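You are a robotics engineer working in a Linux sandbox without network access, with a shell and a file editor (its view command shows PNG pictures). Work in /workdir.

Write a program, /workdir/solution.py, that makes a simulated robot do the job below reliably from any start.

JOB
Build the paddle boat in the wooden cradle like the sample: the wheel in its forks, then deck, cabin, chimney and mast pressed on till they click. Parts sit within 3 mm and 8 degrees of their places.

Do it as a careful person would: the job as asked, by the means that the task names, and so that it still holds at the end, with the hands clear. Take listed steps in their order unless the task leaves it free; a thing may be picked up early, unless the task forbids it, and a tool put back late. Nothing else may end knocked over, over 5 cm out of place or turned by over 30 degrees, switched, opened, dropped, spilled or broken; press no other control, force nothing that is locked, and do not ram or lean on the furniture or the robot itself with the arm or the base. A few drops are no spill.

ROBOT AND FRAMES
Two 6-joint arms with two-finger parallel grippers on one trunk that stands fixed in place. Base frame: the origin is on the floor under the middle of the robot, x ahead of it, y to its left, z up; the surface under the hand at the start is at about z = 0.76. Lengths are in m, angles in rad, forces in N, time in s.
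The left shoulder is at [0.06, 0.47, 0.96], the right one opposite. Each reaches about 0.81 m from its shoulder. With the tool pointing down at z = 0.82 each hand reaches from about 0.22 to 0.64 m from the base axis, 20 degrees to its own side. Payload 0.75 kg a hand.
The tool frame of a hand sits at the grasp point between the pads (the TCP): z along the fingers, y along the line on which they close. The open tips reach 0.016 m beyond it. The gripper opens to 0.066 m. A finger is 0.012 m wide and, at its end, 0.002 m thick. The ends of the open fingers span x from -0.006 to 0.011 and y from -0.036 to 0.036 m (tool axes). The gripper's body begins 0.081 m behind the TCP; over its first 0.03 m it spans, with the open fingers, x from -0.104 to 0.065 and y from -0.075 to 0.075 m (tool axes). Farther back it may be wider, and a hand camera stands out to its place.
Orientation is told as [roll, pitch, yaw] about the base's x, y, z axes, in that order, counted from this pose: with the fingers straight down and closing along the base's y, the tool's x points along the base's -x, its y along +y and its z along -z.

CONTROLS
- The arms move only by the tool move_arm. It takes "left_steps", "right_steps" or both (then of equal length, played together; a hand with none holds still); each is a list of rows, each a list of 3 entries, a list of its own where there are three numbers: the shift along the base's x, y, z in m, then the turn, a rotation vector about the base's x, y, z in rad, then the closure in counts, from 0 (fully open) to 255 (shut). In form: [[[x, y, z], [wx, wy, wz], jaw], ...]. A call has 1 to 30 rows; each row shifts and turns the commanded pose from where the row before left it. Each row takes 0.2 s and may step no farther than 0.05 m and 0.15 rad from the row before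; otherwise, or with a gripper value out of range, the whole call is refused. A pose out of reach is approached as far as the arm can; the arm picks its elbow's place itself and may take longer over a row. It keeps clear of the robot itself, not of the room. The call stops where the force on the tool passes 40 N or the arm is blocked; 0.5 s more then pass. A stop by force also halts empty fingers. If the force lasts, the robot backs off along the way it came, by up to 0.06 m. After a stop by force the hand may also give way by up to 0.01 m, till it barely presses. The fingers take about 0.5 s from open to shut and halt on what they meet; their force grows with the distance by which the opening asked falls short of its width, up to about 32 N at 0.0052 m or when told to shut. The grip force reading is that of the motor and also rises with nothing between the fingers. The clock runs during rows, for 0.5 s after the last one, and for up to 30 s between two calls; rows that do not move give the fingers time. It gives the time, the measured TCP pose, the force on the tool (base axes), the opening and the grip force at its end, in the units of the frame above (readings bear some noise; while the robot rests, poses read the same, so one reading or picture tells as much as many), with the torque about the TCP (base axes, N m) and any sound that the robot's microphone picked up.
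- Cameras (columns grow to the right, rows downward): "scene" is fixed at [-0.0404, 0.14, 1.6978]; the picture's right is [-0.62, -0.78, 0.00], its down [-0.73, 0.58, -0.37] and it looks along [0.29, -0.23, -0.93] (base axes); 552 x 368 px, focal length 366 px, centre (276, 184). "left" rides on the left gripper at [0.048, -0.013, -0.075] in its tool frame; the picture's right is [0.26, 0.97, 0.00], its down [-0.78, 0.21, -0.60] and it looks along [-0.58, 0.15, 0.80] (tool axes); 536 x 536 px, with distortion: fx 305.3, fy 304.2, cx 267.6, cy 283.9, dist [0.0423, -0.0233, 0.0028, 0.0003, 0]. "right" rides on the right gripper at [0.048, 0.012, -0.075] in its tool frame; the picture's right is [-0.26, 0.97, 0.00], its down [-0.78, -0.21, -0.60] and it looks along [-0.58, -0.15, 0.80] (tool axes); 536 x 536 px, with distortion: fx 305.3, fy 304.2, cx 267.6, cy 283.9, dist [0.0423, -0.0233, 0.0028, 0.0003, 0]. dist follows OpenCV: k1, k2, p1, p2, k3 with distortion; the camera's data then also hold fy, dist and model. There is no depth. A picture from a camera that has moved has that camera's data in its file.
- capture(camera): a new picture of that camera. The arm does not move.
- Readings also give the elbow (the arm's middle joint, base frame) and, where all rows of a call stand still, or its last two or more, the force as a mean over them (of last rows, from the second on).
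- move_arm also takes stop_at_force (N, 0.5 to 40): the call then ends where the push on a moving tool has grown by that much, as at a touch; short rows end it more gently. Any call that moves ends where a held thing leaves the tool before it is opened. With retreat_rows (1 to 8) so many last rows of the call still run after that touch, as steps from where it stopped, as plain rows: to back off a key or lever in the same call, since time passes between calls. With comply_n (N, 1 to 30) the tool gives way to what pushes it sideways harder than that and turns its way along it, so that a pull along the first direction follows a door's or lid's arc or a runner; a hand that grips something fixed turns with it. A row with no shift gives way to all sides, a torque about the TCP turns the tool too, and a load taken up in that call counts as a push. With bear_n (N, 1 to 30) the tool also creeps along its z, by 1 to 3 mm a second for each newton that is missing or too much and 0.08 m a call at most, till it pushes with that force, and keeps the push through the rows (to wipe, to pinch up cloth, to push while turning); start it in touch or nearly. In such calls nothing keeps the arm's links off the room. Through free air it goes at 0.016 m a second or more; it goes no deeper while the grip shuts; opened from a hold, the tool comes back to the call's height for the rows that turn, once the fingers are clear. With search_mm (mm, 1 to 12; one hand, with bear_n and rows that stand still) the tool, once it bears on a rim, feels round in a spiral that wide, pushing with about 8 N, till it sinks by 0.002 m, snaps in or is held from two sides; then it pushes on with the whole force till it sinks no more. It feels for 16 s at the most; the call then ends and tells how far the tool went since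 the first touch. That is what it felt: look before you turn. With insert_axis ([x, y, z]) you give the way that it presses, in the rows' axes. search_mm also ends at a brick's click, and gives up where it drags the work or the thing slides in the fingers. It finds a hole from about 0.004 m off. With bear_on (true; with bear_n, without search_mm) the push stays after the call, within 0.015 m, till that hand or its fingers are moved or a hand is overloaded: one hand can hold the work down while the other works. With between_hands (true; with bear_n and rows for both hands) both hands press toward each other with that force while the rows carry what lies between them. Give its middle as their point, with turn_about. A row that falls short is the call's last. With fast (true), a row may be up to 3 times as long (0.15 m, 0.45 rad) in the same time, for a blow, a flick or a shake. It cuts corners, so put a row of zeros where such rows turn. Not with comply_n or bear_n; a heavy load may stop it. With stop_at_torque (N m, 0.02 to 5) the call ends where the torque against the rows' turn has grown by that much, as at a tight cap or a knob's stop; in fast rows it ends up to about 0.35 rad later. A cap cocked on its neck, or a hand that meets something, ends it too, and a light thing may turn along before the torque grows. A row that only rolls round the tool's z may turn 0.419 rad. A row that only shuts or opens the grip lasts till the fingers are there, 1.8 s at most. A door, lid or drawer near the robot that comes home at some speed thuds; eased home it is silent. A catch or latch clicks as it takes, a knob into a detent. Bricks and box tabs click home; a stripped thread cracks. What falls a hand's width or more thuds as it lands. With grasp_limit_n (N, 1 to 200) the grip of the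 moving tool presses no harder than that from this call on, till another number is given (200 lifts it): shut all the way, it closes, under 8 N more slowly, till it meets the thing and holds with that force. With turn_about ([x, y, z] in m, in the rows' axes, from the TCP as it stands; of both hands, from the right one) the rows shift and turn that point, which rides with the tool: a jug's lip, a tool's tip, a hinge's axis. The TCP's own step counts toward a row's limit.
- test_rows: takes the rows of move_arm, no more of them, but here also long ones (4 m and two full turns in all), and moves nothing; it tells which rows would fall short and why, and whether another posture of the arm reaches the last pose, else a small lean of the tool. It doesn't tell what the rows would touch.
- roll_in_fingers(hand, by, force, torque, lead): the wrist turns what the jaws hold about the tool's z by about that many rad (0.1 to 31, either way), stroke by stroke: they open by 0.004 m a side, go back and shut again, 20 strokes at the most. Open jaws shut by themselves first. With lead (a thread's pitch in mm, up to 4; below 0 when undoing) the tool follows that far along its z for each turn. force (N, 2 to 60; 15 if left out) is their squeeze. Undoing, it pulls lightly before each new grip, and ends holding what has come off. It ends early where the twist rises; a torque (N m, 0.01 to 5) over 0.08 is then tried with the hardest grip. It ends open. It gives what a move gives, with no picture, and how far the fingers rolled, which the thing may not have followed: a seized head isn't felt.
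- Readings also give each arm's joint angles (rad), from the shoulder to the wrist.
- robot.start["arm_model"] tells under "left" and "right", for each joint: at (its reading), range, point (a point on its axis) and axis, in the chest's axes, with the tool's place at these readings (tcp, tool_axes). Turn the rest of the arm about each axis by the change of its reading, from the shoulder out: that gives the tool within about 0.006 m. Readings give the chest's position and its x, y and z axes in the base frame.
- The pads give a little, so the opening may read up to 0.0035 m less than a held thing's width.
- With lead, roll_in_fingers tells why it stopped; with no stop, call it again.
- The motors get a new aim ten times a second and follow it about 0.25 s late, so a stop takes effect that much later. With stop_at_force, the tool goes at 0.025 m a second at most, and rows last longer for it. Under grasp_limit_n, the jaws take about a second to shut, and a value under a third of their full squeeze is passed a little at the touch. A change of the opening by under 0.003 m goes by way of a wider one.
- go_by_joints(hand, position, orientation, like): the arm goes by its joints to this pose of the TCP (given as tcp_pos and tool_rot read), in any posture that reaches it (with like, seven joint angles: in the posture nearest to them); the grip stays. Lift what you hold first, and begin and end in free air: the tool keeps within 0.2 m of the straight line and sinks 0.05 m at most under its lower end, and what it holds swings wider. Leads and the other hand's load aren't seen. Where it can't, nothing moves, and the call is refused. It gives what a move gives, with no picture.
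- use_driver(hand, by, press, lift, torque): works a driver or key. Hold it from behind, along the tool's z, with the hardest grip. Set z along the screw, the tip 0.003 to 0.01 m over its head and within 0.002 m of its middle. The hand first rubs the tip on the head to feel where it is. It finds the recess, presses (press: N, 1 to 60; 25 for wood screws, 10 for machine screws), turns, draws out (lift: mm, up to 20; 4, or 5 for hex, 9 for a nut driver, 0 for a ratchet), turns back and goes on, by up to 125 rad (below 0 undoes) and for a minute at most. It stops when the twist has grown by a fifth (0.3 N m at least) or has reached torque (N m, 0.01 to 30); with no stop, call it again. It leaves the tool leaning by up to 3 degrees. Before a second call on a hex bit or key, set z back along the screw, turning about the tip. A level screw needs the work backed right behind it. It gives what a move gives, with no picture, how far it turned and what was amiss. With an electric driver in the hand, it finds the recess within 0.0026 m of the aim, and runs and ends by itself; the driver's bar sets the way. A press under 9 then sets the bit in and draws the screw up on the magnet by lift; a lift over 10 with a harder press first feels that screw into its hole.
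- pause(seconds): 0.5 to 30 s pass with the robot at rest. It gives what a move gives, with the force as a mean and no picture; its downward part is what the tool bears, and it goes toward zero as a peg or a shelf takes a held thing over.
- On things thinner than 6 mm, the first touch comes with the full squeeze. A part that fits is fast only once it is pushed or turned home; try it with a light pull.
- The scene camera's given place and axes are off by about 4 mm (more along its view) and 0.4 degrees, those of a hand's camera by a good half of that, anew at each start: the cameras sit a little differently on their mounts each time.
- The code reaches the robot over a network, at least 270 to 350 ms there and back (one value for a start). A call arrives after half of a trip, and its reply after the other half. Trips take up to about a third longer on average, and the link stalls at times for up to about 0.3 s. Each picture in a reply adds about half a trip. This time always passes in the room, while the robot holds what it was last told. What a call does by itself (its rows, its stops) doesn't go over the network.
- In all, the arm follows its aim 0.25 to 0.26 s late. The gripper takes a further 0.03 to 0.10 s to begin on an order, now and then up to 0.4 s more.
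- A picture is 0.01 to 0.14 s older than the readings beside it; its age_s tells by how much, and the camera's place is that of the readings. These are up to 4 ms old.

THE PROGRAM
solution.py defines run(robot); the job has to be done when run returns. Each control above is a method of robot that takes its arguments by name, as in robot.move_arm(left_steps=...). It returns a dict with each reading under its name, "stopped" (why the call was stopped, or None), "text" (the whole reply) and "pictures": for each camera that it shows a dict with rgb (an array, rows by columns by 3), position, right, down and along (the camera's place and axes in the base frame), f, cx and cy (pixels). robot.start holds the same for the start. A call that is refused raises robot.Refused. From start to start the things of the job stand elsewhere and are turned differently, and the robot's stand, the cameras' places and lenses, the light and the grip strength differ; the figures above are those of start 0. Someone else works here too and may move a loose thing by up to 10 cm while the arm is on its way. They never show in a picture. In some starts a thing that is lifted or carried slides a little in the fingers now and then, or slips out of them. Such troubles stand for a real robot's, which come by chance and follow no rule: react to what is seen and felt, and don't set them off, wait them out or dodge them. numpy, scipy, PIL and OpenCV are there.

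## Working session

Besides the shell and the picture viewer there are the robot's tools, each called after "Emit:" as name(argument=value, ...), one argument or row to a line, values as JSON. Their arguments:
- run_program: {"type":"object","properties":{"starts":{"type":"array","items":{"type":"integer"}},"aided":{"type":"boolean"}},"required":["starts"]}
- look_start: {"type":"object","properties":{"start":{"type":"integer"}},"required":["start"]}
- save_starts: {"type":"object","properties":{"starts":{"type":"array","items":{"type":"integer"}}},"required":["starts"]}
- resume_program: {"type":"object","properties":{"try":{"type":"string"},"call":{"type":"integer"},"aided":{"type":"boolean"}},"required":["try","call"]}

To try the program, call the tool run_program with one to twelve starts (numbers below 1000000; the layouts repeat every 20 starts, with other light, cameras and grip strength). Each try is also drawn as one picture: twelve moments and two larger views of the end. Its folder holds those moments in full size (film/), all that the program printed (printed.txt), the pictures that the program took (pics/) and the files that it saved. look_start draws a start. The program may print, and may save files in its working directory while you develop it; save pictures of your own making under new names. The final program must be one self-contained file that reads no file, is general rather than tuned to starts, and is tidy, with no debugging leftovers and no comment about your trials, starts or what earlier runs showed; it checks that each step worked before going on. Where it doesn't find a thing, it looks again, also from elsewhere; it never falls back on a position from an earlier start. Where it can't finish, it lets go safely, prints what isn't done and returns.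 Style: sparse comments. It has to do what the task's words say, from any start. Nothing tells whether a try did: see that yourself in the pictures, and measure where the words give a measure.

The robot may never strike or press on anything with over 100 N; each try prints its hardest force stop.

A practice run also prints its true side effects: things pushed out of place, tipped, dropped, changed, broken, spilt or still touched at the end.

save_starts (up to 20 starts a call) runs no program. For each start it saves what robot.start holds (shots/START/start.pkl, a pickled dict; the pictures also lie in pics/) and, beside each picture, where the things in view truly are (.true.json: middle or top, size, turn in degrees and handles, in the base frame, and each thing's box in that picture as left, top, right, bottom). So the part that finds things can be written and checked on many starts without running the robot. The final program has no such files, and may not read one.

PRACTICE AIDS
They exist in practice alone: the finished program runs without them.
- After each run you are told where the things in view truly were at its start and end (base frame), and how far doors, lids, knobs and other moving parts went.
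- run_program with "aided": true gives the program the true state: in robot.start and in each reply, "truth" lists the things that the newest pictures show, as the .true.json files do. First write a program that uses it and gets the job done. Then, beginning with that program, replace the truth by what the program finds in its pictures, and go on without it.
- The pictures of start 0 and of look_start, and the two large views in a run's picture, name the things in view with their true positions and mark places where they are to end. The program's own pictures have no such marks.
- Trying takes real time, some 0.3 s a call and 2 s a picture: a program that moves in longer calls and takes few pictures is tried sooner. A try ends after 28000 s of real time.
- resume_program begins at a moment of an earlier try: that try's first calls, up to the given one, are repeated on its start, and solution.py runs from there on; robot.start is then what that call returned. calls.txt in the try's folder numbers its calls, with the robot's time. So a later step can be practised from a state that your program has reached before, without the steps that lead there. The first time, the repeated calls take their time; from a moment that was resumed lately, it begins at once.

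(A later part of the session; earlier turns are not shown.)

```bash
cd /workdir; cat src/g_job.py
```

```text
# ---------------------------------------------------------------- the job

# How far above its place a part begins to go in and is safely in, and how finely it is aimed (mm, tilt and turn).
ENTRY = {"hull": 8.0, "wheel": 22.0, "deck": 6.0, "cabin": 4.6, "chimney": 5.5, "mast": 5.5}
INSIDE = {"hull": 4.0, "wheel": 4.0, "deck": 5.6, "cabin": 3.1, "chimney": 4.0, "mast": 4.0}
FINENESS = {"hull": (1.0, 1.5, 0.8), "wheel": (0.6, 2.0, 1.5), "deck": (0.6, 1.2, 0.6), "cabin": (0.5, 1.8, 1.5),
            "chimney": (0.4, 2.0, 6.0), "mast": (0.35, 1.8, 2.5)}
# Where shut fingertips press a part home, in its own frame.
TOPS = {"deck": [(x, 0, 0) for x in (-10, 33, 38, 64)] + [(42, 16, 0), (42, -16, 0), (-24, 19, 0), (-24, -19, 0)],
        "cabin": [(0, 0, 29.5)], "chimney": [(0, 0, 38.3)], "mast": [(0, 0, 60.4)]}
FORCES = (4, 8, 12, 17, 23)
MOST_SKEW = 6 * DEG
OVERVIEW = [(350, 300), (350, 80), (350, -280), (350, -80)]
MOST_STEPS, MOST_TROUBLES = 80, 20


def fineness(mm, tilt, turn):
    return firmness((mm, mm, 0.1), (tilt, tilt, turn))


class Job:
    def __init__(self, robot):
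        self.link = Link(robot)
        self.arms = [Arm(self.link, side) for side in ("left", "right")]
        self.world = World(self.link, self.arms)
        self.surveyed, self.pressed, self.skew = False, None, 0.0

    # -------- finding things

    def sweep(self, points):
        """Pictures from above these points of the table."""
        world, views = self.world, []
        for arm in self.arms:
            for point in points:
                if world.nearest_arm(np.r_[point, TABLE]) is arm:
                    views += world.views_of(arm, np.r_[point, TABLE], 310, 1)
        return views

    def survey(self):
        world, pictures = self.world, self.link.robot.start["pictures"]
        first = [arm.view(pictures[arm.side]) for arm in self.arms]
        for arm, view in zip(self.arms, first):
            arm.fit_mount([view])
        scene = world.scene()
        for thing in world.things[:3]:
            world.locate_roughly(thing, [scene])
        views = self.sweep(OVERVIEW)
        for arm, view in zip(self.arms, first):
            arm.fit_mount([view] + [v for v in views if v.arm is arm])
        for thing in world.things[:3]:
            if thing.pose is None:
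                world.locate_roughly(thing, [v.arm.place_view(v) for v in views])
        if world.cradle.pose is None:
            raise Trouble("the cradle is nowhere to be seen")
        for arm in self.arms[::-1]:
            close = world.views_of(arm, world.cradle.middle(), 200, 5, spread=True)
            if not world.calibrate(arm, close):
                raise Trouble("the cradle cannot be measured")
            views += close[:2]
        views = [world.place_scene(scene)] + [v.arm.place_view(v) for v in views]
        for thing in (world.sample, world.rack):
            world.locate_roughly(thing, views[:1])
        for thing in world.parts:
            world.locate_roughly(thing, views)
        world.note_table(views[:5])
        self.surveyed = True

    def take_stock(self):
        """Looks for all the loose parts again, since they may have been moved."""
        world = self.world
        views = self.sweep(OVERVIEW) + [world.scene()]
        for part in world.parts:
            if not part.in_place:
                world.locate_roughly(part, views)

    def inspect(self, part):
        """Looks closely at where the part is thought to be. Tells whether it is there."""
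        world, middle = self.world, part.middle()
        views = world.views_of(world.nearest_arm(middle), middle, 135 + 0.8 * part.shape.radius, 2, [part])
        if not views or not world.identify(part, views):
            return False
        for other in world.placed([part]):
            if other.stay is None and not other.in_place and other is not world.sample:
                if distance(other.shape, other.pose, part.shape, part.pose) < 30:
                    world.identify(other, [v.arm.place_view(v) for v in views], 30)
        return True

    def find(self, part):
        world = self.world
        if part.pose is not None and self.inspect(part):
            return
        grid = list(itertools.product((280, 480), range(-330, 450, 150)))
        for look in (lambda: [world.scene()], lambda: self.sweep(grid)):
            dbg("  seeking", part.name)
            part.pose, part.stay = None, None
            for T in world.likely_poses(part, look())[:3] + [world.home(part)]:
                part.pose = T
                if self.inspect(part):
                    return
        part.pose = None
        raise Trouble(f"the {part.name} is nowhere to be seen")

    def confirm(self, arm, part):
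        """The pose of a part that the hand is coming to."""
        before = part.pose
        T = self.world.refit(part, arm.view())
        if T is None or not self.world.alike(part, T, before, 5, 10):
            part.stay = None
            raise Trouble(f"the {part.name} is not where it was")
        return T

    def check_grip(self, arm, views=None):
        views = views or [arm.view()]
        if not self.world.measure_grip(arm, views):
            raise Trouble(f"the {arm.held.name} is not in the fingers as it was")
        return views[0]

    # -------- taking and leaving

    def close_on(self, way, part, T, held, pressing=False):
        """Grips a part that is at T; held is the hand's planned pose in the part's frame."""
        arm = way.arm
        arm.set_jaw(0, relax=pressing)
        if abs(arm.width - way.grip.width) > way.grip.leeway:
            part.missed.append(way.grip.pose)
            raise Trouble(f"the fingers missed the {part.name}")
        grip = inv(arm.hand()) @ T
        arm.held = part
        arm.grip = arm.taken = shift(y=-(grip @ held)[1, 3]) @ grip

    def grasp(self, part, way):
        world, arm, firm = self.world, way.arm, fineness(0.9, 2.0, 2.0)
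        world.park(world.other(arm))
        world.travel(arm, way.hand @ shift(z=-BACK), way.opening)
        held = inv(part.pose) @ way.hand
        H = self.confirm(arm, part) @ held
        arm.line(H @ shift(z=-28))
        T = self.confirm(arm, part)
        H = T @ held
        arm.line(shift(z=9) @ H)
        arm.poise(H, ORIGIN, firm, 9)
        poised, slack = arm.q, 0.9 if part in (world.deck, world.mast) else 1.6
        for attempt in range(6):
            arm.creep(arm.trim(H, ORIGIN, firm, [1])[0], [1], poised)
            if abs(gap(arm.hand(), H)[2]) < slack + 0.15 * attempt or arm.borne > 8:
                break
        dbg("  at grip", attempt, mmdeg(gap(arm.hand(), H)))
        if gap(arm.hand(), H)[2] > 6:
            part.missed.append(way.grip.pose)
            raise Trouble(f"something keeps the fingers from the {part.name}")
        self.close_on(way, part, T, held, attempt > 1 or arm.borne > 8)
        part.pose, part.stay = None, None

    def pick(self, part, way):
        self.grasp(part, way)
        part.clicked = False
        way.arm.line(shift(z=35) @ way.arm.hand())
        self.check_grip(way.arm)

    def let_go(self, arm, opening):
        part, T = arm.held, arm.hand() @ arm.grip
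        part.pose, arm.held = T, None
        width = arm.width
        arm.set_jaw(opening, relax=True)
        if arm.width < opening - 2.5:
            dbg("  fingers blocked at", arm.width)
            arm.set_jaw((arm.width + width) / 2 + 0.3)
        arm.back_off(BACK)

    def goal(self, arm, T, way):
        """The hand's pose that puts the part at T as it now sits in the fingers."""
        H = T @ way.twin @ inv(arm.grip)
        if arm.held.round or (arm.held is self.world.mast and not way.final):
            axis = T[:3, 2]
            spin = rot(axis * (rotvec(way.hand[:3, :3] @ H[:3, :3].T) @ axis))
            H = pose(spin, T[:3, 3] - spin @ T[:3, 3]) @ H
        return H

    def lay_down(self, arm, way, measure=True):
        firm = fineness(3, 1.0, 4)
        self.world.travel(arm, shift(z=25) @ self.goal(arm, way.pose, way))
        if measure:
            self.check_grip(arm)
        H = self.goal(arm, way.pose, way)
        arm.line(shift(z=9) @ H)
        arm.poise(H, ORIGIN, firm, 9)
        arm.lower([arm.trim(shift(z=z) @ H, ORIGIN, firm, [1])[0] for z in (5, 2, 0, -1.5)])
        self.let_go(arm, way.opening)

    def hand_over(self, giver, way, planned):
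        world, part, taker = self.world, giver.held, way.arm
        planner = Planner(world, part)
        meeting = planner.meeting(Way(giver, planner.grip_as_held(giver), np.eye(4), np.eye(4), 0), way)
        T, twin = meeting[1:] if meeting else planned
        held = twin @ way.grip.pose
        world.travel(giver, T @ inv(giver.grip))
        own_view = self.check_grip(giver)
        T = giver.hand() @ giver.grip
        world.travel(taker, T @ held @ shift(z=-BACK), way.grip.opening)
        for back in (24, 0):
            others = [(hand_shape(round(giver.width)), giver.hand())]
            view = taker.view()
            firm = firmness(2.5, (1.5, 4, 1.5)) + depth_kept(view, giver.hand())
            fit = world.seek_held([view], part, giver.hand(), T, firm, others)
            dbg("  other hand sees", mmdeg(gap(fit.pose, T)), fit.share, fit.count)
            if fit.share < 0.5 or fit.count < 14:
                raise Trouble(f"the {part.name} is not seen in the other hand")
            T = fit.pose
            hand = giver.hand(own_view.q)
            depth = world.fit_held([own_view], part, hand, T, firmness(2.5, 1) + depth_kept(own_view, hand), ())
            if depth.share > 0.6:
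                ray = unit(part.middle(T) - view.pose[:3, 3])
                T = shift(*(ray * (ray @ (part.middle(depth.pose) - part.middle(T))))) @ T
            dbg("  depth", depth.share, np.round((T - fit.pose)[:3, 3], 1))
            taker.line(T @ held @ shift(z=-back), 8)
        dbg("  taker at", mmdeg(gap(taker.hand(), T @ held)))
        self.close_on(way, part, T, held)
        giver.held = None
        giver.set_jaw(giver.width + 14)
        giver.back_off(BACK)
        world.park(giver)
        self.check_grip(taker)

    def come_down(self, arm, part, H, firm):
        """Sets shut fingertips on a part, at H."""
        self.world.park(self.world.other(arm))
        self.world.travel(arm, shift(z=30) @ H, 0)
        if part.in_place:
            before = part.pose
            self.world.base(arm.view())
            H = part.pose @ inv(before) @ H
        arm.poise(H, ORIGIN, firm, 10)
        arm.lower([arm.trim(shift(z=z) @ H, ORIGIN, firm, [1])[0] for z in (6, 3, 1, -1)])
        dbg("  fingertips on", part.name, np.round(gap(arm.hand(), H)[:3], 1), arm.borne)

    def drag(self, part):
        """Draws a part that cannot be gripped where it lies a little way into the open."""
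        arm, H, step = Planner(self.world, part).drag()
        self.come_down(arm, part, H, fineness(0.8, 3, 6))
        part.missed.append(inv(part.pose) @ H)
        part.pose, part.stay = shift(*step / 2) @ part.pose, None
        arm.wipe(step, 3)
        arm.line(shift(z=35) @ arm.hand(), 8)
        self.find(part)

    # -------- fitting

    def look_past(self, arm, H):
        """Measures the boat from beside the place, where a long part in the hand does not hide it."""
        world, sides = self.world, []
        for side in (62, -62):
            poses = (shift(*(z * UP + side * world.cradle.pose[:3, 1])) @ H for z in (40, 55, 70, 90))
            sides += itertools.islice((B for B in poses if arm.solve(B) is not None
                                       and world.gaps(arm, B, arm.width)[0] > 13), 1)
        for B in sorted(sides, key=lambda B: arm.strain(arm.solve(B)) + B[2, 3] / 30):
            world.travel(arm, B)
            if world.base(self.check_grip(arm)) is not None:
                return
        if sides:
            raise Trouble("the place for the part is not as it was")

    def post_watcher(self, arm):
        """Brings the other hand to where it sees the held part's place from the side, if it can get there."""
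        world, other = self.world, self.world.other(arm)
        for height, leans in ((12, (-60, -45, 45, 60)), (32, (-60, -45, -30, 30, 45, 60))):
            H = world.viewpoint(other, apply(world.home(arm.held), height * UP), 205, [arm.hand()], leans=leans)
            if H is not None:
                world.travel(other, H, 66)
                return other
            dbg("  no watcher")
        return None

    def sight(self, arm, watcher, must_see=False):
        """Measures the held part in the fingers, and gives its place as the hand finds it."""
        world, part = self.world, arm.held
        side = watcher and watcher.view()
        seen = side and world.base(side)
        views = [arm.view()]
        base = world.base(views[0])
        if must_see and base is None and seen is None:
            raise Trouble("the boat is not where it was")
        home = world.home(part) if base is None else base @ part.home
        if seen is not None:
            side.pose = home @ inv(seen @ part.home) @ side.pose
            side.blind |= grown(side.paint(hand_shape(round(arm.width)).solids, arm.hand()), 2)
            views.append(side)
        self.check_grip(arm, views)
        return home

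    def line_up(self, arm, way, lead, watched):
        """Brings the held part to rest over its place, off by the lead. Gives the hand's pose at home,
        the point that goes in and the hand that looks on."""
        world, part = self.world, arm.held
        entry, firm, long = ENTRY[part.name], fineness(*FINENESS[part.name]), part.name in ("hull", "deck")
        if long:
            self.look_past(arm, self.goal(arm, world.home(part), way))
        world.travel(arm, shift(z=entry + 16) @ self.goal(arm, world.home(part), way))
        watcher = self.post_watcher(arm) if watched else None
        for look in range(5):
            H = self.goal(arm, self.sight(arm, watcher, not (look or long)), way)
            point = apply(arm.grip, (0, 0, -entry * (part in (world.chimney, world.mast))))
            over = shift(*(lead + entry * UP)) @ H
            miss = arm.trim(over, point, firm, [1])[1]
            dbg("  look", miss)
            if look and miss < 1.3 + 0.1 * look:
                break
            arm.poise(over, point, firm, 8)
        return H, point, watcher

    def insert(self, arm, H, point, lead):
        """Lowers the held part into its place and presses it till it clicks.
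        Tells whether it is home, and how far aside it came down."""
        world, part, link = self.world, arm.held, self.link
        entry, firm = ENTRY[part.name], fineness(*FINENESS[part.name])
        pegged = part in (world.cabin, world.chimney, world.mast)
        sounds, aimed = link.snaps + link.pops, shift(*lead) @ H
        path = [arm.trim(shift(z=entry + z) @ aimed, point, firm, [1])[0] for z in (4, 1, -1.5)]
        heights = np.linspace(entry - 3, -1, 2 + int(entry / 4))
        arm.lower(path + [arm.trim(shift(z=z) @ aimed, point, firm, [1, 3, 4, 5])[0] for z in heights])
        touch, aside = arm.q, (apply(arm.hand(), point) - apply(H, point)) * (1, 1, 0)
        for force in FORCES:
            high = (apply(arm.hand(), point) - apply(H, point))[2]
            dbg("  down", np.round(apply(arm.hand(), point) - apply(H, point), 1), link.reading[arm.side + "_force"], force)
            if link.snaps + link.pops > sounds or (part.name not in TOPS and high < 2):
                return True, aside
            if force > 17 or high > 12 or (force > 8 and (high > INSIDE[part.name] or not pegged)):
                break
            if high > INSIDE[part.name]:
                touch = arm.steered(shift(z=high) @ H, point)
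            arm.push(touch, point, force)
        return False, aside

    def is_in(self, arm, watcher):
        """Looks whether the held part is so far in its place that it can be let go."""
        world, part = self.world, arm.held
        if part.name != "hull":
            world.settle_boat()
        home = self.sight(arm, watcher)
        T = arm.hand() @ arm.grip
        dbg("  seen", mmdeg(gap(T, home)))
        high = (T - home)[2, 3]
        return high < INSIDE[part.name] and world.alike(part, shift(z=-high) @ T, home, 3, 8)

    def withdraw(self, arm):
        """Lifts the held part off its place. If it clicks at the last moment, it is set down again."""
        H, snaps = arm.hand(), self.link.snaps
        arm.line(shift(z=20) @ H, 6)
        if self.link.snaps > snaps:
            arm.line(shift(z=-4) @ H, 4)
        return self.link.snaps == snaps

    def fit_on(self, arm):
        world, part, lead = self.world, arm.held, ORIGIN
        for attempt in range(7 if part is world.mast else 4):
            way = Planner(world, part).way_as_held(arm, [world.home(part)], True)
            if way is None:
                raise Trouble(f"the {part.name} cannot be fitted as it sits in the fingers")
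            H, point, watcher = self.line_up(arm, way, lead, attempt > 0 or part in (world.chimney, world.mast))
            snaps = self.link.snaps
            try:
                home, aside = self.insert(arm, H, point, lead)
                home = home or self.is_in(arm, watcher)
                world.park(world.other(arm))
                # While the hand bears on it, a part may still find its way and click.
                home = home or self.link.snaps > snaps or not self.withdraw(arm)
            finally:
                part.clicked = part.name in TOPS and self.link.snaps > snaps
            if home:
                self.let_go(arm, way.opening)
                return self.check_fit(arm, part)
            lead = np.clip(lead - 0.5 * aside, -2, 2)
        raise Trouble(f"the {part.name} does not go in")

    def look_over(self, count):
        """Trued views of the boat."""
        world, middle = self.world, self.world.boat.middle()
        return [world.trued(v) for v in world.views_of(world.nearest_arm(middle), middle, 190, count, world.parts)]

    def check_seat(self, views):
        """Makes sure that the boat sits in the cradle, with more views if it seems not to."""
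        world = self.world
        if not (world.seated(views) or world.seated(self.look_over(3))):
            world.boat.in_place, world.boat.stay = False, None
            raise Trouble("the boat does not sit in the cradle")

    def check_fit(self, arm, part):
        """Looks whether the part that was just let go sits in its place."""
        world, left_at = self.world, part.pose
        views = [arm.view()] + world.views_of(arm, part.middle(), 150 + part.shape.radius / 2, 1, world.parts,
                                              before=[arm.hand()])
        views = [world.trued(view) for view in views]
        if part.clicked:
            part.in_place = True
            world.grow_boat(world.boat.pose)
            self.check_seat(views)
        starts = ((world.home(part), firmness(1.2, (1.2, 1.2, 4))), (left_at, firmness(2, 4)))
        spins = (0, 12, -12, 25, -25, 40, -40) if part is world.mast else (0,)
        fit = max((Fit(views, part.shape, T @ pose(rot_z(a * DEG)), firm, (8, 5, 3, 2), world.in_front(part))
                   for T, firm in starts for a in spins), key=lambda f: f.merit)
        dbg(" ", part.name, "sits", mmdeg(gap(inv(world.home(part)) @ fit.pose, np.eye(4))), fit.share, "snaps", self.link.snaps, "pops", self.link.pops)
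        part.pose, part.stay = fit.pose, None
        if not self.take_as_fitted(part, fit.share > 0.5):
            raise Trouble(f"the {part.name} does not sit in its place")

    def take_as_fitted(self, part, seen=True):
        """Makes a part one with the boat if it is seen in its place; it may still want a press."""
        world, home = self.world, self.world.home(part)
        lowered = shift(z=-np.clip((part.pose - home)[2, 3], 0, 2.5 * (part.name in TOPS))) @ part.pose
        if part is world.mast:
            self.skew = heading(inv(home) @ part.pose)
            lowered = lowered @ pose(rot_z(-self.skew))
        fitted = part.in_place = seen and world.alike(part, lowered, home, *((5, 12) if part.clicked else (2.8, 6)))
        if fitted or part.name != "hull":
            world.grow_boat(part.pose if part.name == "hull" else world.boat.pose)
        return fitted

    def turn_mast(self):
        """Turns the mast in its hole till its flag points aft."""
        world, mast = self.world, self.world.mast
        planner, T = Planner(world, mast), mast.pose @ pose(rot_z(self.skew))
        plan = planner.best(planner.ways(T, mast.grips), planner.fittings, handover=False)
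        if plan is None:
            raise Trouble("neither hand can turn the mast")
        mast.in_place = False
        world.grow_boat(world.boat.pose)
        world.begin_stay(mast, T, firmness(0.5, (0.5, 0.5, 5)))
        arm = plan.pick.arm
        self.grasp(mast, plan.pick)
        for _ in range(3):
            home = self.sight(arm, None)
            turn = -heading(inv(home) @ arm.hand() @ arm.grip)
            dbg("  turn", turn / DEG)
            if abs(turn) < 2 * DEG:
                break
            arm.line(home @ pose(rot_z(turn)) @ inv(home) @ arm.hand())
        self.let_go(arm, plan.end.opening)
        self.check_fit(arm, mast)
        if abs(self.skew) > MOST_SKEW:
            raise Trouble("the mast's flag does not point aft")

    def thumb(self, part):
        """Presses on a part that is in its place with shut fingertips, till it clicks."""
        world, ways = self.world, []
        for top, turn, lean in itertools.product(TOPS[part.name], range(0, 360, 30), (0, 12, -12, 25, -25)):
            H = part.pose @ pose(attitude(turn * DEG, lean * DEG), top)
            room = min(world.room(hand_shape(0), shift(z=z) @ H, [part, world.hull]) for z in (0, 20))
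            for arm in self.arms if room > 3 else ():
                effort = Planner.effort(arm, H)
                if effort is not None:
                    swung = [arm.hand(arm.solve(H) - (0, a, 0, 0, 0, 0)) for a in (0.03, 0.06)]
                    least = min([room] + [world.room(hand_shape(0), T, [part, world.hull]) for T in swung])
                    ways.append((effort + (lean / 15) ** 2 + 9 * max(0, 1 - least / 8) + abs(top[0] - 8) / 20, arm, H))
        if not ways:
            return print(f"neither hand can press on the {part.name}")
        _, arm, H = min(ways, key=lambda way: way[0])
        snaps = self.link.snaps
        self.come_down(arm, part, H, fineness(0.6 if part is world.mast else 1.2, 2.5, 5))
        touch = arm.q
        for force in FORCES[:4 if part is world.mast else None]:
            if self.link.snaps == snaps:
                arm.push(touch, ORIGIN, force)
                dbg("  thumb", force, np.round(gap(arm.hand(), H)[:3], 1), arm.borne)
        part.clicked |= self.link.snaps > snaps
        arm.line(shift(z=35) @ arm.hand(), 8)
        world.settle_boat()

    def latch(self, thoroughly=False):
        """Presses on the fitted parts till as many clicks hold as there are parts that click."""
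        link, parts = self.link, [p for p in self.world.parts[::-1] if p.in_place and p.name in TOPS]
        for _ in range(3):
            if not thoroughly and self.pressed == (len(parts), link.pops):
                return
            pops = link.pops
            for part in sorted(parts, key=lambda p: p.clicked):
                if thoroughly or link.snaps - link.pops < len(parts):
                    self.thumb(part)
            self.pressed, thoroughly = (len(parts), pops), False

    def review(self):
        """Looks the boat over; a part that is gone from it is loose again."""
        world, views = self.world, self.look_over(2)
        if not views:
            return
        self.check_seat(views)
        covered = world.deck.in_place or world.on_cradle(world.deck)
        for part in [p for p in world.parts[1 + covered:] if p.in_place]:
            fit = Fit(views, part.shape, part.pose, firmness(1, 1.5), (4, 3, 2), world.in_front(part))
            dbg("  review", part.name, fit.share, fit.expected)
            if fit.expected > 30 and fit.share < 0.35:
                part.in_place = part.clicked = False
                world.grow_boat(world.boat.pose)
                raise Trouble(f"the {part.name} has left its place")

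    # -------- the whole

    def carry_out(self, part, aside=False):
        plan = Planner(self.world, part).plan(aside)
        if plan is None:
            return self.drag(part)
        dbg(part.name, plan.pick.arm.side, plan.end and plan.end.arm.side, plan.end and plan.end.final, round(plan.cost, 1))
        self.pick(part, plan.pick)
        if plan.meeting:
            self.hand_over(plan.pick.arm, plan.end, plan.meeting)
        end = plan.end or Planner(self.world, part).way_down(plan.pick.arm)
        if end.final:
            self.fit_on(end.arm)
        else:
            self.lay_down(end.arm, end)

    def reseat(self):
        """Puts the boat, which is out of its place, back into the cradle."""
        world = self.world
        try:
            self.find(world.boat)
        except Trouble:
            if world.boat.pose is None:
                world.shed()
            raise
        if not self.take_as_fitted(world.boat):
            self.carry_out(world.boat)
        if not world.adrift:
            self.review()

    def step(self):
        """Does the next thing that is to be done. Tells whether there was one."""
        world = self.world
        if not self.surveyed:
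            self.survey()
        if not world.adrift:
            self.latch()
        loose = [world.boat] * world.adrift + [part for part in world.parts if not part.in_place]
        for part in loose[1:]:
            if part.pose is not None and distance(part.shape, part.pose, BERTH, world.cradle.pose) < 22:
                if part.stay is None:
                    self.find(part)
                if world.on_cradle(part) or Planner(world, part).boxed_in():
                    if world.adrift or not world.deck.in_place or not self.take_as_fitted(part):
                        self.carry_out(part, aside=True)
                    return True
        if world.adrift:
            self.reseat()
        elif loose:
            self.find(loose[0])
            if not self.take_as_fitted(loose[0]):
                self.carry_out(loose[0])
        elif abs(self.skew) > MOST_SKEW:
            self.turn_mast()
        else:
            # Sounds that come together are heard as one, so after a pop the count of clicks is not sure.
            self.latch(thoroughly=self.link.pops > 0)
            self.review()
            return False
        return True

    def put_away(self, arm):
        """Lays the held part on the table, or failing that on whatever is below it."""
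        world = self.world
        try:
            world.park(world.other(arm))
            self.lay_down(arm, Planner(world, arm.held).way_down(arm), measure=False)
        except Trouble as why:
            print(why)
            if arm.held:
                H = arm.hand()
                while min(world.gaps(arm, H, arm.width)) > 3 and arm.solve(shift(z=-2) @ H) is not None:
                    H = shift(z=-2) @ H
                arm.line(H)
                self.let_go(arm, min(arm.width + 12, 66))

    def free_hands(self):
        """Puts down what is still held, and lifts the hands clear."""
        for arm in self.arms:
            part = arm.held
            if part and arm.width < 2:
                T = arm.hand() @ arm.grip
                part.pose, arm.held = shift(z=TABLE + 15 - part.middle(T)[2]) @ T, None
            elif part and part.clicked:
                self.let_go(arm, min(arm.width + 18, 66))
            if not arm.held and arm.jaw == 255:
                arm.set_jaw(min(arm.width + 14, 66))
            if min(self.world.gaps(arm, arm.hand(), arm.width)) < 22:
                arm.back_off(40)
        for arm in self.arms:
            if arm.held:
                self.put_away(arm)

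    def recover(self, troubles):
        self.free_hands()
        if self.world.boat and not self.world.adrift:
            self.review()
        if self.surveyed and troubles % 3 == 0:
            self.take_stock()

    def build(self):
        world, troubles, tidy, done = self.world, 0, True, False
        for _ in range(MOST_STEPS):
            try:
                if not tidy:
                    self.recover(troubles)
                tidy = True
                done = not self.step()
            except (Trouble, np.linalg.LinAlgError, cv2.error) as why:
                print(why)
                troubles, tidy = troubles + 1, False
            if done or troubles > MOST_TROUBLES:
                break
        try:
            self.free_hands()
            for arm in self.arms:
                world.park(arm)
        except Trouble as why:
            print(why)
        missing = [part.name for part in world.parts if not part.in_place]
        if missing:
            print("Not fitted: " + ", ".join(missing))
        elif not done:
            print("All parts are on, but the boat does not sit in the cradle as the sample shows.")
        elif self.link.snaps - self.link.pops < len(TOPS):
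            print("All parts sit in their places, but not all of them were heard to click.")
        else:
            print("The boat is built.")


def run(robot):
    Job(robot).build()
```

```bash
cd /workdir; grep -n -i -B25 -A25 "does not go in" runs/043_start2141/dbg.txt | cut -c1-220
```

```text
68-[258/86]   look 14.29
69-[263/88]   watched [-0.3 -0.4  0.4  0.5 -0.  -0.4] 0.89
70-[263/88]   look 2.93
71-[271/90]   watched [ 0.2  0.1 -0.2 -0.1  0.3  0.1] 0.94
72-[271/90]   look 1.51
73-[282/92]   watched [ 0.2  0.1 -0.4 -0.  -0.1 -0. ] 0.95
74-[282/92]   look 3.02
75-[294/94]   watched [ 0.  -0.1  0.   0.1  0.4 -0.1] 0.9
76-[294/94]   look 2.5
77-[302/94]   down [ 1.5 -0.8  6.7] [0.6, -0.8, 4.5] 4
78-[303/94]   down [ 0.3 -1.1  6.1] [2.6, 2.3, 0.1] 8
79-[304/94]   down [ 0.2 -1.   6.3] [4.3, 6.1, 3.6] 12
80-[306/96]   watched [-0.6 -0.1  0.6  0.1 -0.2 -0.1] 0.98
81-[306/96]   seen [  0.3  -0.4   6.4   0.1   0.9 120.4]
82-[312/98]   watched [ 0.3  0.1 -0.5 -0.2  0.3  0.1] 0.96
83-[312/98]   look 8.97
84-[318/100]   watched [-0.3 -0.4  0.3  0.5 -0.4 -0.5] 0.9
85-[318/100]   look 2.17
86-[324/102]   watched [ 0.2  0.  -0.4 -0.1  0.1 -0. ] 0.96
87-[324/102]   look 0.83
88-[325/102]   down [-1.2  1.8  8.9] [-3.5, -4.8, 3.0] 4
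89-[326/102]   down [-0.3  0.5  7.7] [1.4, 2.9, -1.0] 8
90-[327/102]   down [-0.6 -0.2  5.9] [12.0, 13.7, 5.2] 12
91-[329/104]   watched [-0.2  0.5  0.  -0.7  0.5  0.5] 0.95
92-[329/104]   seen [ -1.2  -0.6   6.1  -0.9   1.8 120.8]
93:[331/104] !! the chimney does not go in
94-[343/106]   seat [ 0.8 -0.4  0.3  0.1  0.4  0.5] 0.96 806
95-[343/106]   review deck 0.97 341
96-[343/106]   review cabin 0.9 322
97-[348/108] chimney right right True 6.4
98-[357/110]   at grip 0 [ 0.4  0.1  1.4 -0.1 -0.1 -0. ]
99-[364/113]   watched [-0.5  1.1 -0.9 -1.8 -0.1  0.9] 0.96
100-[364/113]   look 6.05
101-[375/115]   watched [-0.6 -0.   0.7  0.  -0.2 -0. ] 0.93
102-[375/115]   look 2.21
103-[379/117]   watched [-0.  -0.1 -0.   0.1 -0.1 -0.1] 0.96
104-[379/117]   look 1.19
105-[380/117]   heard snap
106-[380/117]   down [-1.1  1.7  0.8] [-1.9, -1.5, 5.6] 4
107-[386/119]   seat [ 0.6 -0.4  0.3 -0.2  0.1  0.5] 0.88 759
108-[386/119]   chimney sits [-0.  -0.4  0.4 -0.4  0.3 46.2] 0.9 snaps 4 pops 1
109-[390/121] mast right left True 7.4
110-[399/123]   at grip 0 [-0.7 -0.5  0.5 -0.3  0.1  0.1]
111-[406/126]   other hand sees [ 1.3 -3.  -1.2 -0.6 -1.8 -1.6] 0.9 108
112-[406/126]   depth 0.92 [-0.2  1.   1.1]
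113-[408/127]   other hand sees [ 0.4 -0.3  0.2  1.2  1.8  2.2] 0.94 119
114-[408/127]   depth 0.91 [-0.   0.1  0.1]
115-[409/127]   taker at [-0.6  0.3  0.6  0.1 -0.4 -0.3]
116-[418/130]   watched [-0.9  0.1  0.4  0.2  3.2 -0.7] 0.92
117-[418/130]   look 13.08
118-[422/132]   watched [ 0.1  0.2  0.5 -0.   0.2  0.2] 0.87
```

```bash
cd /workdir; sed -n 1,70p runs/043_start2141/dbg.txt | cut -c1-200; sed -n 118,170p runs/043_start2141/dbg.txt | cut -c1-200
```

```text
[37/17] mast left left False 2.3
[45/19]   at grip 0 [ 0.6 -0.9  0.7 -0.3  0.4  0.1]
[65/25] hull left left True 0.6
[73/27]   at grip 0 [ 0.6  0.1 -0.1  0.2  0.2  0. ]
[80/30]   look 4.98
[82/31]   look 0.99
[83/31]   down [0.6 0.4 0.3] [-6.6, 8.1, 3.9] 4
[88/33]   hull sits [-0.9 -0.6  0.1 -0.6  0.1  0.2] 0.96 snaps 0 pops 0
[92/35] wheel left left True 0.0
[99/37]   at grip 0 [-0.2 -0.7 -0.3 -0.1  0.1  0.1]
[104/39]   look 5.52
[108/40]   look 1.22
[109/40]   down [0.5 0.1 0.9] [-5.1, 4.0, 3.1] 4
[114/42]   wheel sits [  1.1   0.6   1.2  -1.1  -0.4 -90.4] 0.78 snaps 0 pops 0
[119/44] deck right right True 4.4
[126/46]   at grip 0 [ 0.4  0.2  0.5 -0.1 -0.2 -0.1]
[133/49]   look 7.57
[139/50]   look 1.37
[140/50]   down [0.6 1.6 2.4] [-11.2, -16.5, 4.3] 4
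[141/50]   down [-0.3  1.   2.7] [-9.1, -12.7, 1.3] 8
[142/50]   heard snap
[142/50]   down [-0.2  0.8  1.3] [-7.1, -9.0, 5.4] 12
[147/52]   seat [-0.3 -0.5  0.2 -0.6 -0.2  0.3] 0.91 810
[147/52]   deck sits [ 0.  -0.1  0.1 -0.1 -0.1 -0.1] 0.96 snaps 1 pops 0
[151/54] cabin right right True 3.6
[158/56]   at grip 0 [-0.3 -0.8  0.7 -0.3  0.1 -0.1]
[163/58]   look 4.29
[168/59]   look 0.57
[169/59]   down [0.3 0.4 6.2] [-3.3, -3.0, 7.4] 4
[170/59]   down [-2.   0.2  2.3] [12.2, 16.5, 0.6] 8
[171/59]   heard snap, pop
[171/59]   down [-2.  -0.7  1.5] [6.0, 10.4, 2.8] 12
[176/61]   seat [ 1.5 -0.5  0.3  0.3 -0.2  0.6] 0.91 827
[176/61]   cabin sits [0.1 0.1 0.3 0.4 0.7 0.5] 0.81 snaps 2 pops 1
[182/62]   fingertips on cabin [ 0.5 -1.4  2. ] 3.9
[183/62]   thumb 4 [ 0.8 -1.8  1.8] 1.2
[184/62]   thumb 8 [ 0.4 -1.4  1.6] 4.3
[185/62]   thumb 12 [ 0.5 -1.3  1.3] 11.8
[186/62]   thumb 17 [ 0.4 -1.1  1.2] 14.9
[187/62]   thumb 23 [ 0.3 -0.8  1.2] 13.5
[194/63]   heard snap
[194/63]   fingertips on deck [ 0.7 -0.4  1. ] 5.8
[199/65] chimney right right True 8.7
[211/67]   at grip 1 [ 0.3  0.7  0.2 -0.5  0.6  0.4]
[218/70]   watched [-1.   0.8 -0.7 -1.3  0.2  1.1] 0.95
[218/70]   look 16.73
[224/72]   watched [-0.2 -0.4  0.2  0.6 -0.2 -0.3] 0.94
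[224/72]   look 2.53
[230/74]   watched [-0.1  0.   0.1  0.  -0.   0.1] 0.94
[230/74]   look 0.7
[231/74]   down [2.1 1.7 6.1] [-0.6, -1.4, 7.1] 4
[232/74]   down [ 0.1 -0.2  5.1] [-2.8, -2.3, 2.3] 8
[233/74]   down [-0.4 -0.2  4.7] [4.4, 6.3, 6.2] 12
[235/76]   watched [-0.2  0.3  0.1 -0.3 -0.3  0.3] 0.98
[235/76]   seen [ -0.6   0.5   4.7  -0.2   0.6 119.3]
[241/78]   watched [-0.5 -0.4  0.5  0.4 -0.5 -0.2] 0.93
[241/78]   look 6.81
[244/80]   watched [ 0.4  0.  -0.3 -0.1  0.5 -0.1] 0.89
[244/80]   look 2.27
[247/82]   watched [ 0.   0.  -0.1 -0.  -0.1 -0. ] 0.91
[247/82]   look 0.74
[248/82]   down [0.  1.2 7.2] [-7.4, -9.0, 3.3] 4
[249/82]   down [ 0.2 -0.2  6.1] [4.2, 4.8, 0.1] 8
[250/82]   down [-0.3  0.1  5.8] [9.9, 10.3, 4.4] 12
[252/84]   watched [-0.3  0.3  0.2 -0.3 -0.4  0.4] 0.99
[252/84]   seen [ -0.5   0.3   5.6   0.1  -0.1 119.9]
[258/86]   watched [ 0.4  0.1 -0.5 -0.1  0.2  0.1] 0.97
[258/86]   look 14.29
[263/88]   watched [-0.3 -0.4  0.4  0.5 -0.  -0.4] 0.89
[263/88]   look 2.93
[422/132]   watched [ 0.1  0.2  0.5 -0.   0.2  0.2] 0.87
[422/132]   look 1.41
[431/134]   watched [ 0.  -0.1 -0.1  0.   0.2 -0.1] 0.88
[431/134]   look 2.14
[438/136]   watched [-0.1  0.   0.5  0.  -0.2  0.1] 0.88
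[438/136]   look 2.98
[450/138]   watched [-0.1 -0.1 -0.2  0.1  0.  -0.3] 0.85
[450/138]   look 3.22
[460/138]   down [-0.7  0.3  1.9] [-5.9, 8.1, 1.7] 4
[461/138]   down [-0.8  0.2  1.7] [6.4, -5.7, 1.6] 8
[462/138]   heard snap
[462/138]   down [-1.2  1.5  0.4] [0.8, -1.9, 1.0] 12
[468/140]   seat [-1.  -0.9  0.5 -0.4 -0.   0. ] 0.95 803
[468/140]   mast sits [-0.1 -0.1 -0.1 -0.  -0.  -1.6] 0.98 snaps 5 pops 1
[475/141]   fingertips on mast [0.1 0.4 1.2] 1.2
[476/141]   thumb 4 [0.4 0.1 0.7] 2.3
[477/141]   thumb 8 [0.2 0.3 0.6] 4.1
[478/141]   thumb 12 [0.1 0.1 0.5] 11.9
[479/141]   thumb 17 [0.  0.4 0.3] 15.4
[484/142]   fingertips on chimney [0.4 0.5 1.1] 3.0
[485/142]   thumb 4 [0.  0.1 0.8] 2.5
[486/142]   thumb 8 [0.2 0.2 0.6] 7.9
[487/142]   thumb 12 [0.2 0.4 0.6] 9.5
[488/142]   thumb 17 [0.  0.5 0.1] 17.0
[489/142]   thumb 23 [0.  0.5 0.1] 18.9
[495/143]   heard snap
[495/143]   fingertips on cabin [ 0.8 -1.1  3.1] 6.8
[500/144]   fingertips on deck [-0.1 -0.7  3.3] 7.2
[501/144]   thumb 4 [-0.4 -0.6  3.6] 4.8
[502/144]   thumb 8 [-0.4 -0.6  3.5] 7.4
[503/144]   thumb 12 [-0.6 -0.6  3.3] 10.0
[504/144]   thumb 17 [-0.8 -0.5  3.2] 15.5
[505/144]   thumb 23 [-0.9 -0.5  3.1] 17.3
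[510/146]   seat [-1.  -0.9  0.4 -0.3  0.1  0.1] 0.92 943
[510/146]   review deck 0.96 363
[510/146]   review cabin 0.95 305
[510/146]   review chimney 0.94 207
[510/146]   review mast 0.93 270
```

```bash
cd /workdir; grep -n -B22 -A25 '!!' runs/043_start2137/dbg.txt | cut -c1-200; echo ------; grep -n -B12 -A15 '!!' runs/043_start2051/dbg.txt | cut -c1-200; echo -----;  grep -n -B8 -A12 '!!' runs/043_start2003/dbg.txt | cut -c1-200
```

```text
1-[42/19] chimney left left False 0.1
2-[50/21]   at grip 0 [ 1.3 -2.1  0.4  0.1  0.3  0.1]
3-[65/25] mast right 1.0
4-[74/27]   at grip 1 [ 0.8 -1.5 -0.1 -0.   0.1  0.2]
5-[77/28]   slid [ 0.1 -0.6  0.3 -5.4  2.9  0.7] 0.86
6-[89/31] hull left left True 0.4
7-[98/33]   at grip 0 [ 1.4 -0.4  0.2 -0.2 -0.   0.1]
8-[105/36]   look 4.91
9-[107/37]   look 1.07
10-[108/37]   down [-1.7  0.1  0.8] [-8.8, 9.9, 2.8] 4
11-[113/39]   hull sits [-0.7 -0.8 -0.1 -0.5  0.1  0.2] 0.94 snaps 0 pops 0
12-[117/41] wheel left left True 0.0
13-[125/43]   at grip 0 [ 1.5 -0.9 -1.1  0.2 -0.  -0.3]
14-[130/45]   look 9.96
15-[133/46]   look 1.21
16-[134/46]   down [-0.8 -0.2 -2.5] [-8.9, 8.7, 1.9] 4
17-[139/48]   wheel sits [ 1.8  0.5 -2.5 -0.4 -1.1 -0. ] 0.8 snaps 0 pops 0
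18:[139/48] !! the wheel does not sit in its place
19-[143/50]   seat [ 0.4  0.2 -0.1 -0.1 -0.1 -0.6] 0.88 530
20-[152/54] deck right right True 4.6
21-[159/56]   at grip 0 [-0.3  1.1  0.6  0.1 -0.1 -0. ]
22-[167/59]   look 5.54
23-[176/60]   look 0.82
24-[177/60]   down [-0.2  0.3  1.7] [-11.9, -13.9, 2.4] 4
25-[178/60]   down [-0.4  0.2  1.6] [-5.1, -4.6, -0.1] 8
26-[179/60]   down [-0.6  0.   1.7] [-9.9, -9.5, 2.5] 12
27-[180/61]   seen [-0.5 -0.   1.8 -0.6 -0.2  0.3]
28-[185/63]   deck sits [-0.1 -0.4  2.  -0.2 -0.2  0.3] 0.98 snaps 0 pops 0
29-[190/64]   heard snap
30-[190/64]   fingertips on deck [ 1.7 -1.5  0.6] 4.4
31-[196/66] cabin right right True 5.5
32-[204/68]   at grip 1 [ 3.4  1.7  0.6  0.2 -0.2  0.3]
33-[209/70]   look 3.66
34-[212/71]   look 1.07
35-[213/71]   down [-0.4 -0.6  4.4] [-0.3, -1.4, 2.7] 4
36-[214/71]   down [-0.2 -0.7  4. ] [6.8, 8.0, 1.6] 8
37-[215/71]   heard snap
38-[215/71]   down [-0.  -1.3  1.3] [17.1, 20.4, 2.5] 12
39-[216/71]   heard pop
40-[220/73]   seat [ 1.1 -0.6  0.3  0.3 -0.1  0.5] 0.93 876
41-[220/73]   cabin sits [ 0.2  0.1  0.2  0.5  0.1 -0.5] 0.89 snaps 2 pops 1
42-[226/74]   fingertips on cabin [ 1.4 -0.2  2.4] 5.4
43-[227/74]   thumb 4 [1.3 0.4 2.1] 7.4
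------
22-[150/50]   look 9.13
23-[153/51]   look 1.36
24-[154/51]   down [-0.4 -1.   2.3] [-4.3, 3.5, 9.2] 4
25-[155/51]   down [-0.5 -0.9  2.2] [1.3, -1.1, 2.2] 8
26-[156/51]   down [-0.6 -1.   2.3] [4.7, -3.9, 5.4] 12
27-[157/52]   seen [-0.7 -1.2  2.3 -0.1  0.8 -0.3]
28-[162/54]   deck sits [ 0.3 -0.5  2.  -2.1  0.6  0.4] 0.77 snaps 0 pops 0
29-[166/55]   fingertips on deck [ 0.5 -0.8  1.7] 6.0
30-[167/55]   heard snap
31-[167/55]   thumb 4 [-0.1 -0.7  1.6] 0.0
32-[172/57] cabin left 4.1
33-[180/59]   at grip 0 [ 0.2 -0.8  0.6 -0.4  0.  -0. ]
34:[183/60] !! the cabin is not in the fingers as it was
35-[194/62]   seat [-0.5 -0.2  0.5 -0.4  0.1  0.1] 0.76 665
36-[194/62]   review deck 0.87 440
37-[199/64] cabin left left True 0.9
38-[208/66]   at grip 0 [-0.3 -0.8  0.6 -0.1  0.1 -0.1]
39-[213/68]   look 12.66
40-[218/69]   look 1.19
41-[219/69]   heard snap
42-[219/69]   down [ 0.  -0.9  0.7] [-4.6, 4.0, 5.5] 4
43-[224/71]   seat [-0.7  0.4  0.2  0.1  0.3  0.3] 0.59 487
44-[224/71]   cabin sits [   0.     0.8    0.2   -0.4    2.7 -179.6] 0.84 snaps 2 pops 0
45-[228/73] chimney left left True 0.0
46-[235/75]   at grip 0 [-0.8  0.1  0.2  0.1  0.5 -0.4]
47-[239/76]   no watcher
48-[243/78]   watched [ 0.5 -0.3 -1.   0.7  0.8  0. ] 0.92
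49-[243/78]   look 21.03
-----
1-[37/17] chimney left left False 0.2
2-[45/19]   at grip 0 [ 0.7 -0.2  0.5  0.4  0.3 -0.1]
3-[60/23] mast right 3.4
4-[67/25]   at grip 0 [ 4.   2.9 10.3  0.5 -1.1 -0.2]
5:[67/25] !! something keeps the fingers from the mast
6-[68/25] mast right 3.5
7-[75/27]   at grip 0 [ 2.   0.4  0.1  0.3 -0.3  0.1]
8-[78/28]   slid [-2.9 -2.3 -8.9 -7.8 -9.9  5.1] 0.87
9-[80/29]   slid [-0.7 -4.5 -4.4 -3.1 -4.9  4.6] 0.98
10-[90/31] hull left left True 0.9
11-[97/33]   at grip 0 [ 1.3 -0.6  1.4  0.  -0.1 -0.3]
12-[102/35]   slid [-0.9 -0.1  4.7  0.2 -2.2  0.3] 0.94
13-[104/36]   look 6.32
14-[106/37]   look 0.79
15-[107/37]   down [ 2.3 -0.5  0.5] [-0.8, 2.6, 4.3] 4
16-[112/39]   hull sits [ 0.3  0.7  0.  -0.3  0.1  0. ] 0.97 snaps 0 pops 0
17-[116/41] wheel left left True 0.1
--
51-[235/78]   watched [-0.1  0.1  0.1 -0.2 -0.2 -0. ] 0.84
52-[235/78]   look 0.64
53-[236/78]   heard snap
54-[236/78]   down [ 0.5 -0.3  1.1] [2.1, -0.3, 5.1] 4
55-[243/80]   seat [ 1.  -0.1  0.3 -0.2  0.1 -0.1] 0.84 803
56-[243/80]   chimney sits [ 0.  -0.   0.2  0.1  0.2 -0. ] 0.92 snaps 3 pops 0
57-[248/82] mast right left True 8.8
58-[257/84]   at grip 1 [ 3.1  2.4  0.6  0.2 -0.7 -0.2]
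59:[258/84] !! the fingers missed the mast
60-[265/86]   seat [ 0.4  0.3  0.9 -0.1  0.2  0.1] 0.67 696
61-[265/86]   review deck 0.64 302
62-[265/86]   review cabin 0.81 266
63-[265/86]   review chimney 0.89 271
64-[270/88] mast right left True 9.0
65-[280/90]   at grip 2 [ 1.   1.6  1.1  0.2 -0.   0.2]
66-[287/93]   other hand sees [ 0.3 -0.3  0.6  1.4 -1.  -1.9] 0.93 131
67-[287/93]   depth 0.93 [-0.3  0.1  0.3]
68-[289/94]   other hand sees [ 0.1 -0.1  0.4  0.1 -0.1 -0.1] 0.9 125
69-[289/94]   depth 0.91 [ 0.1 -0.  -0. ]
70-[290/94]   taker at [-0.4  1.5 -0.7 -0.2  0.2  0.2]
71-[299/97]   watched [-0.4  0.1 -1.7  0.9 -0.7  2.5] 0.92
```

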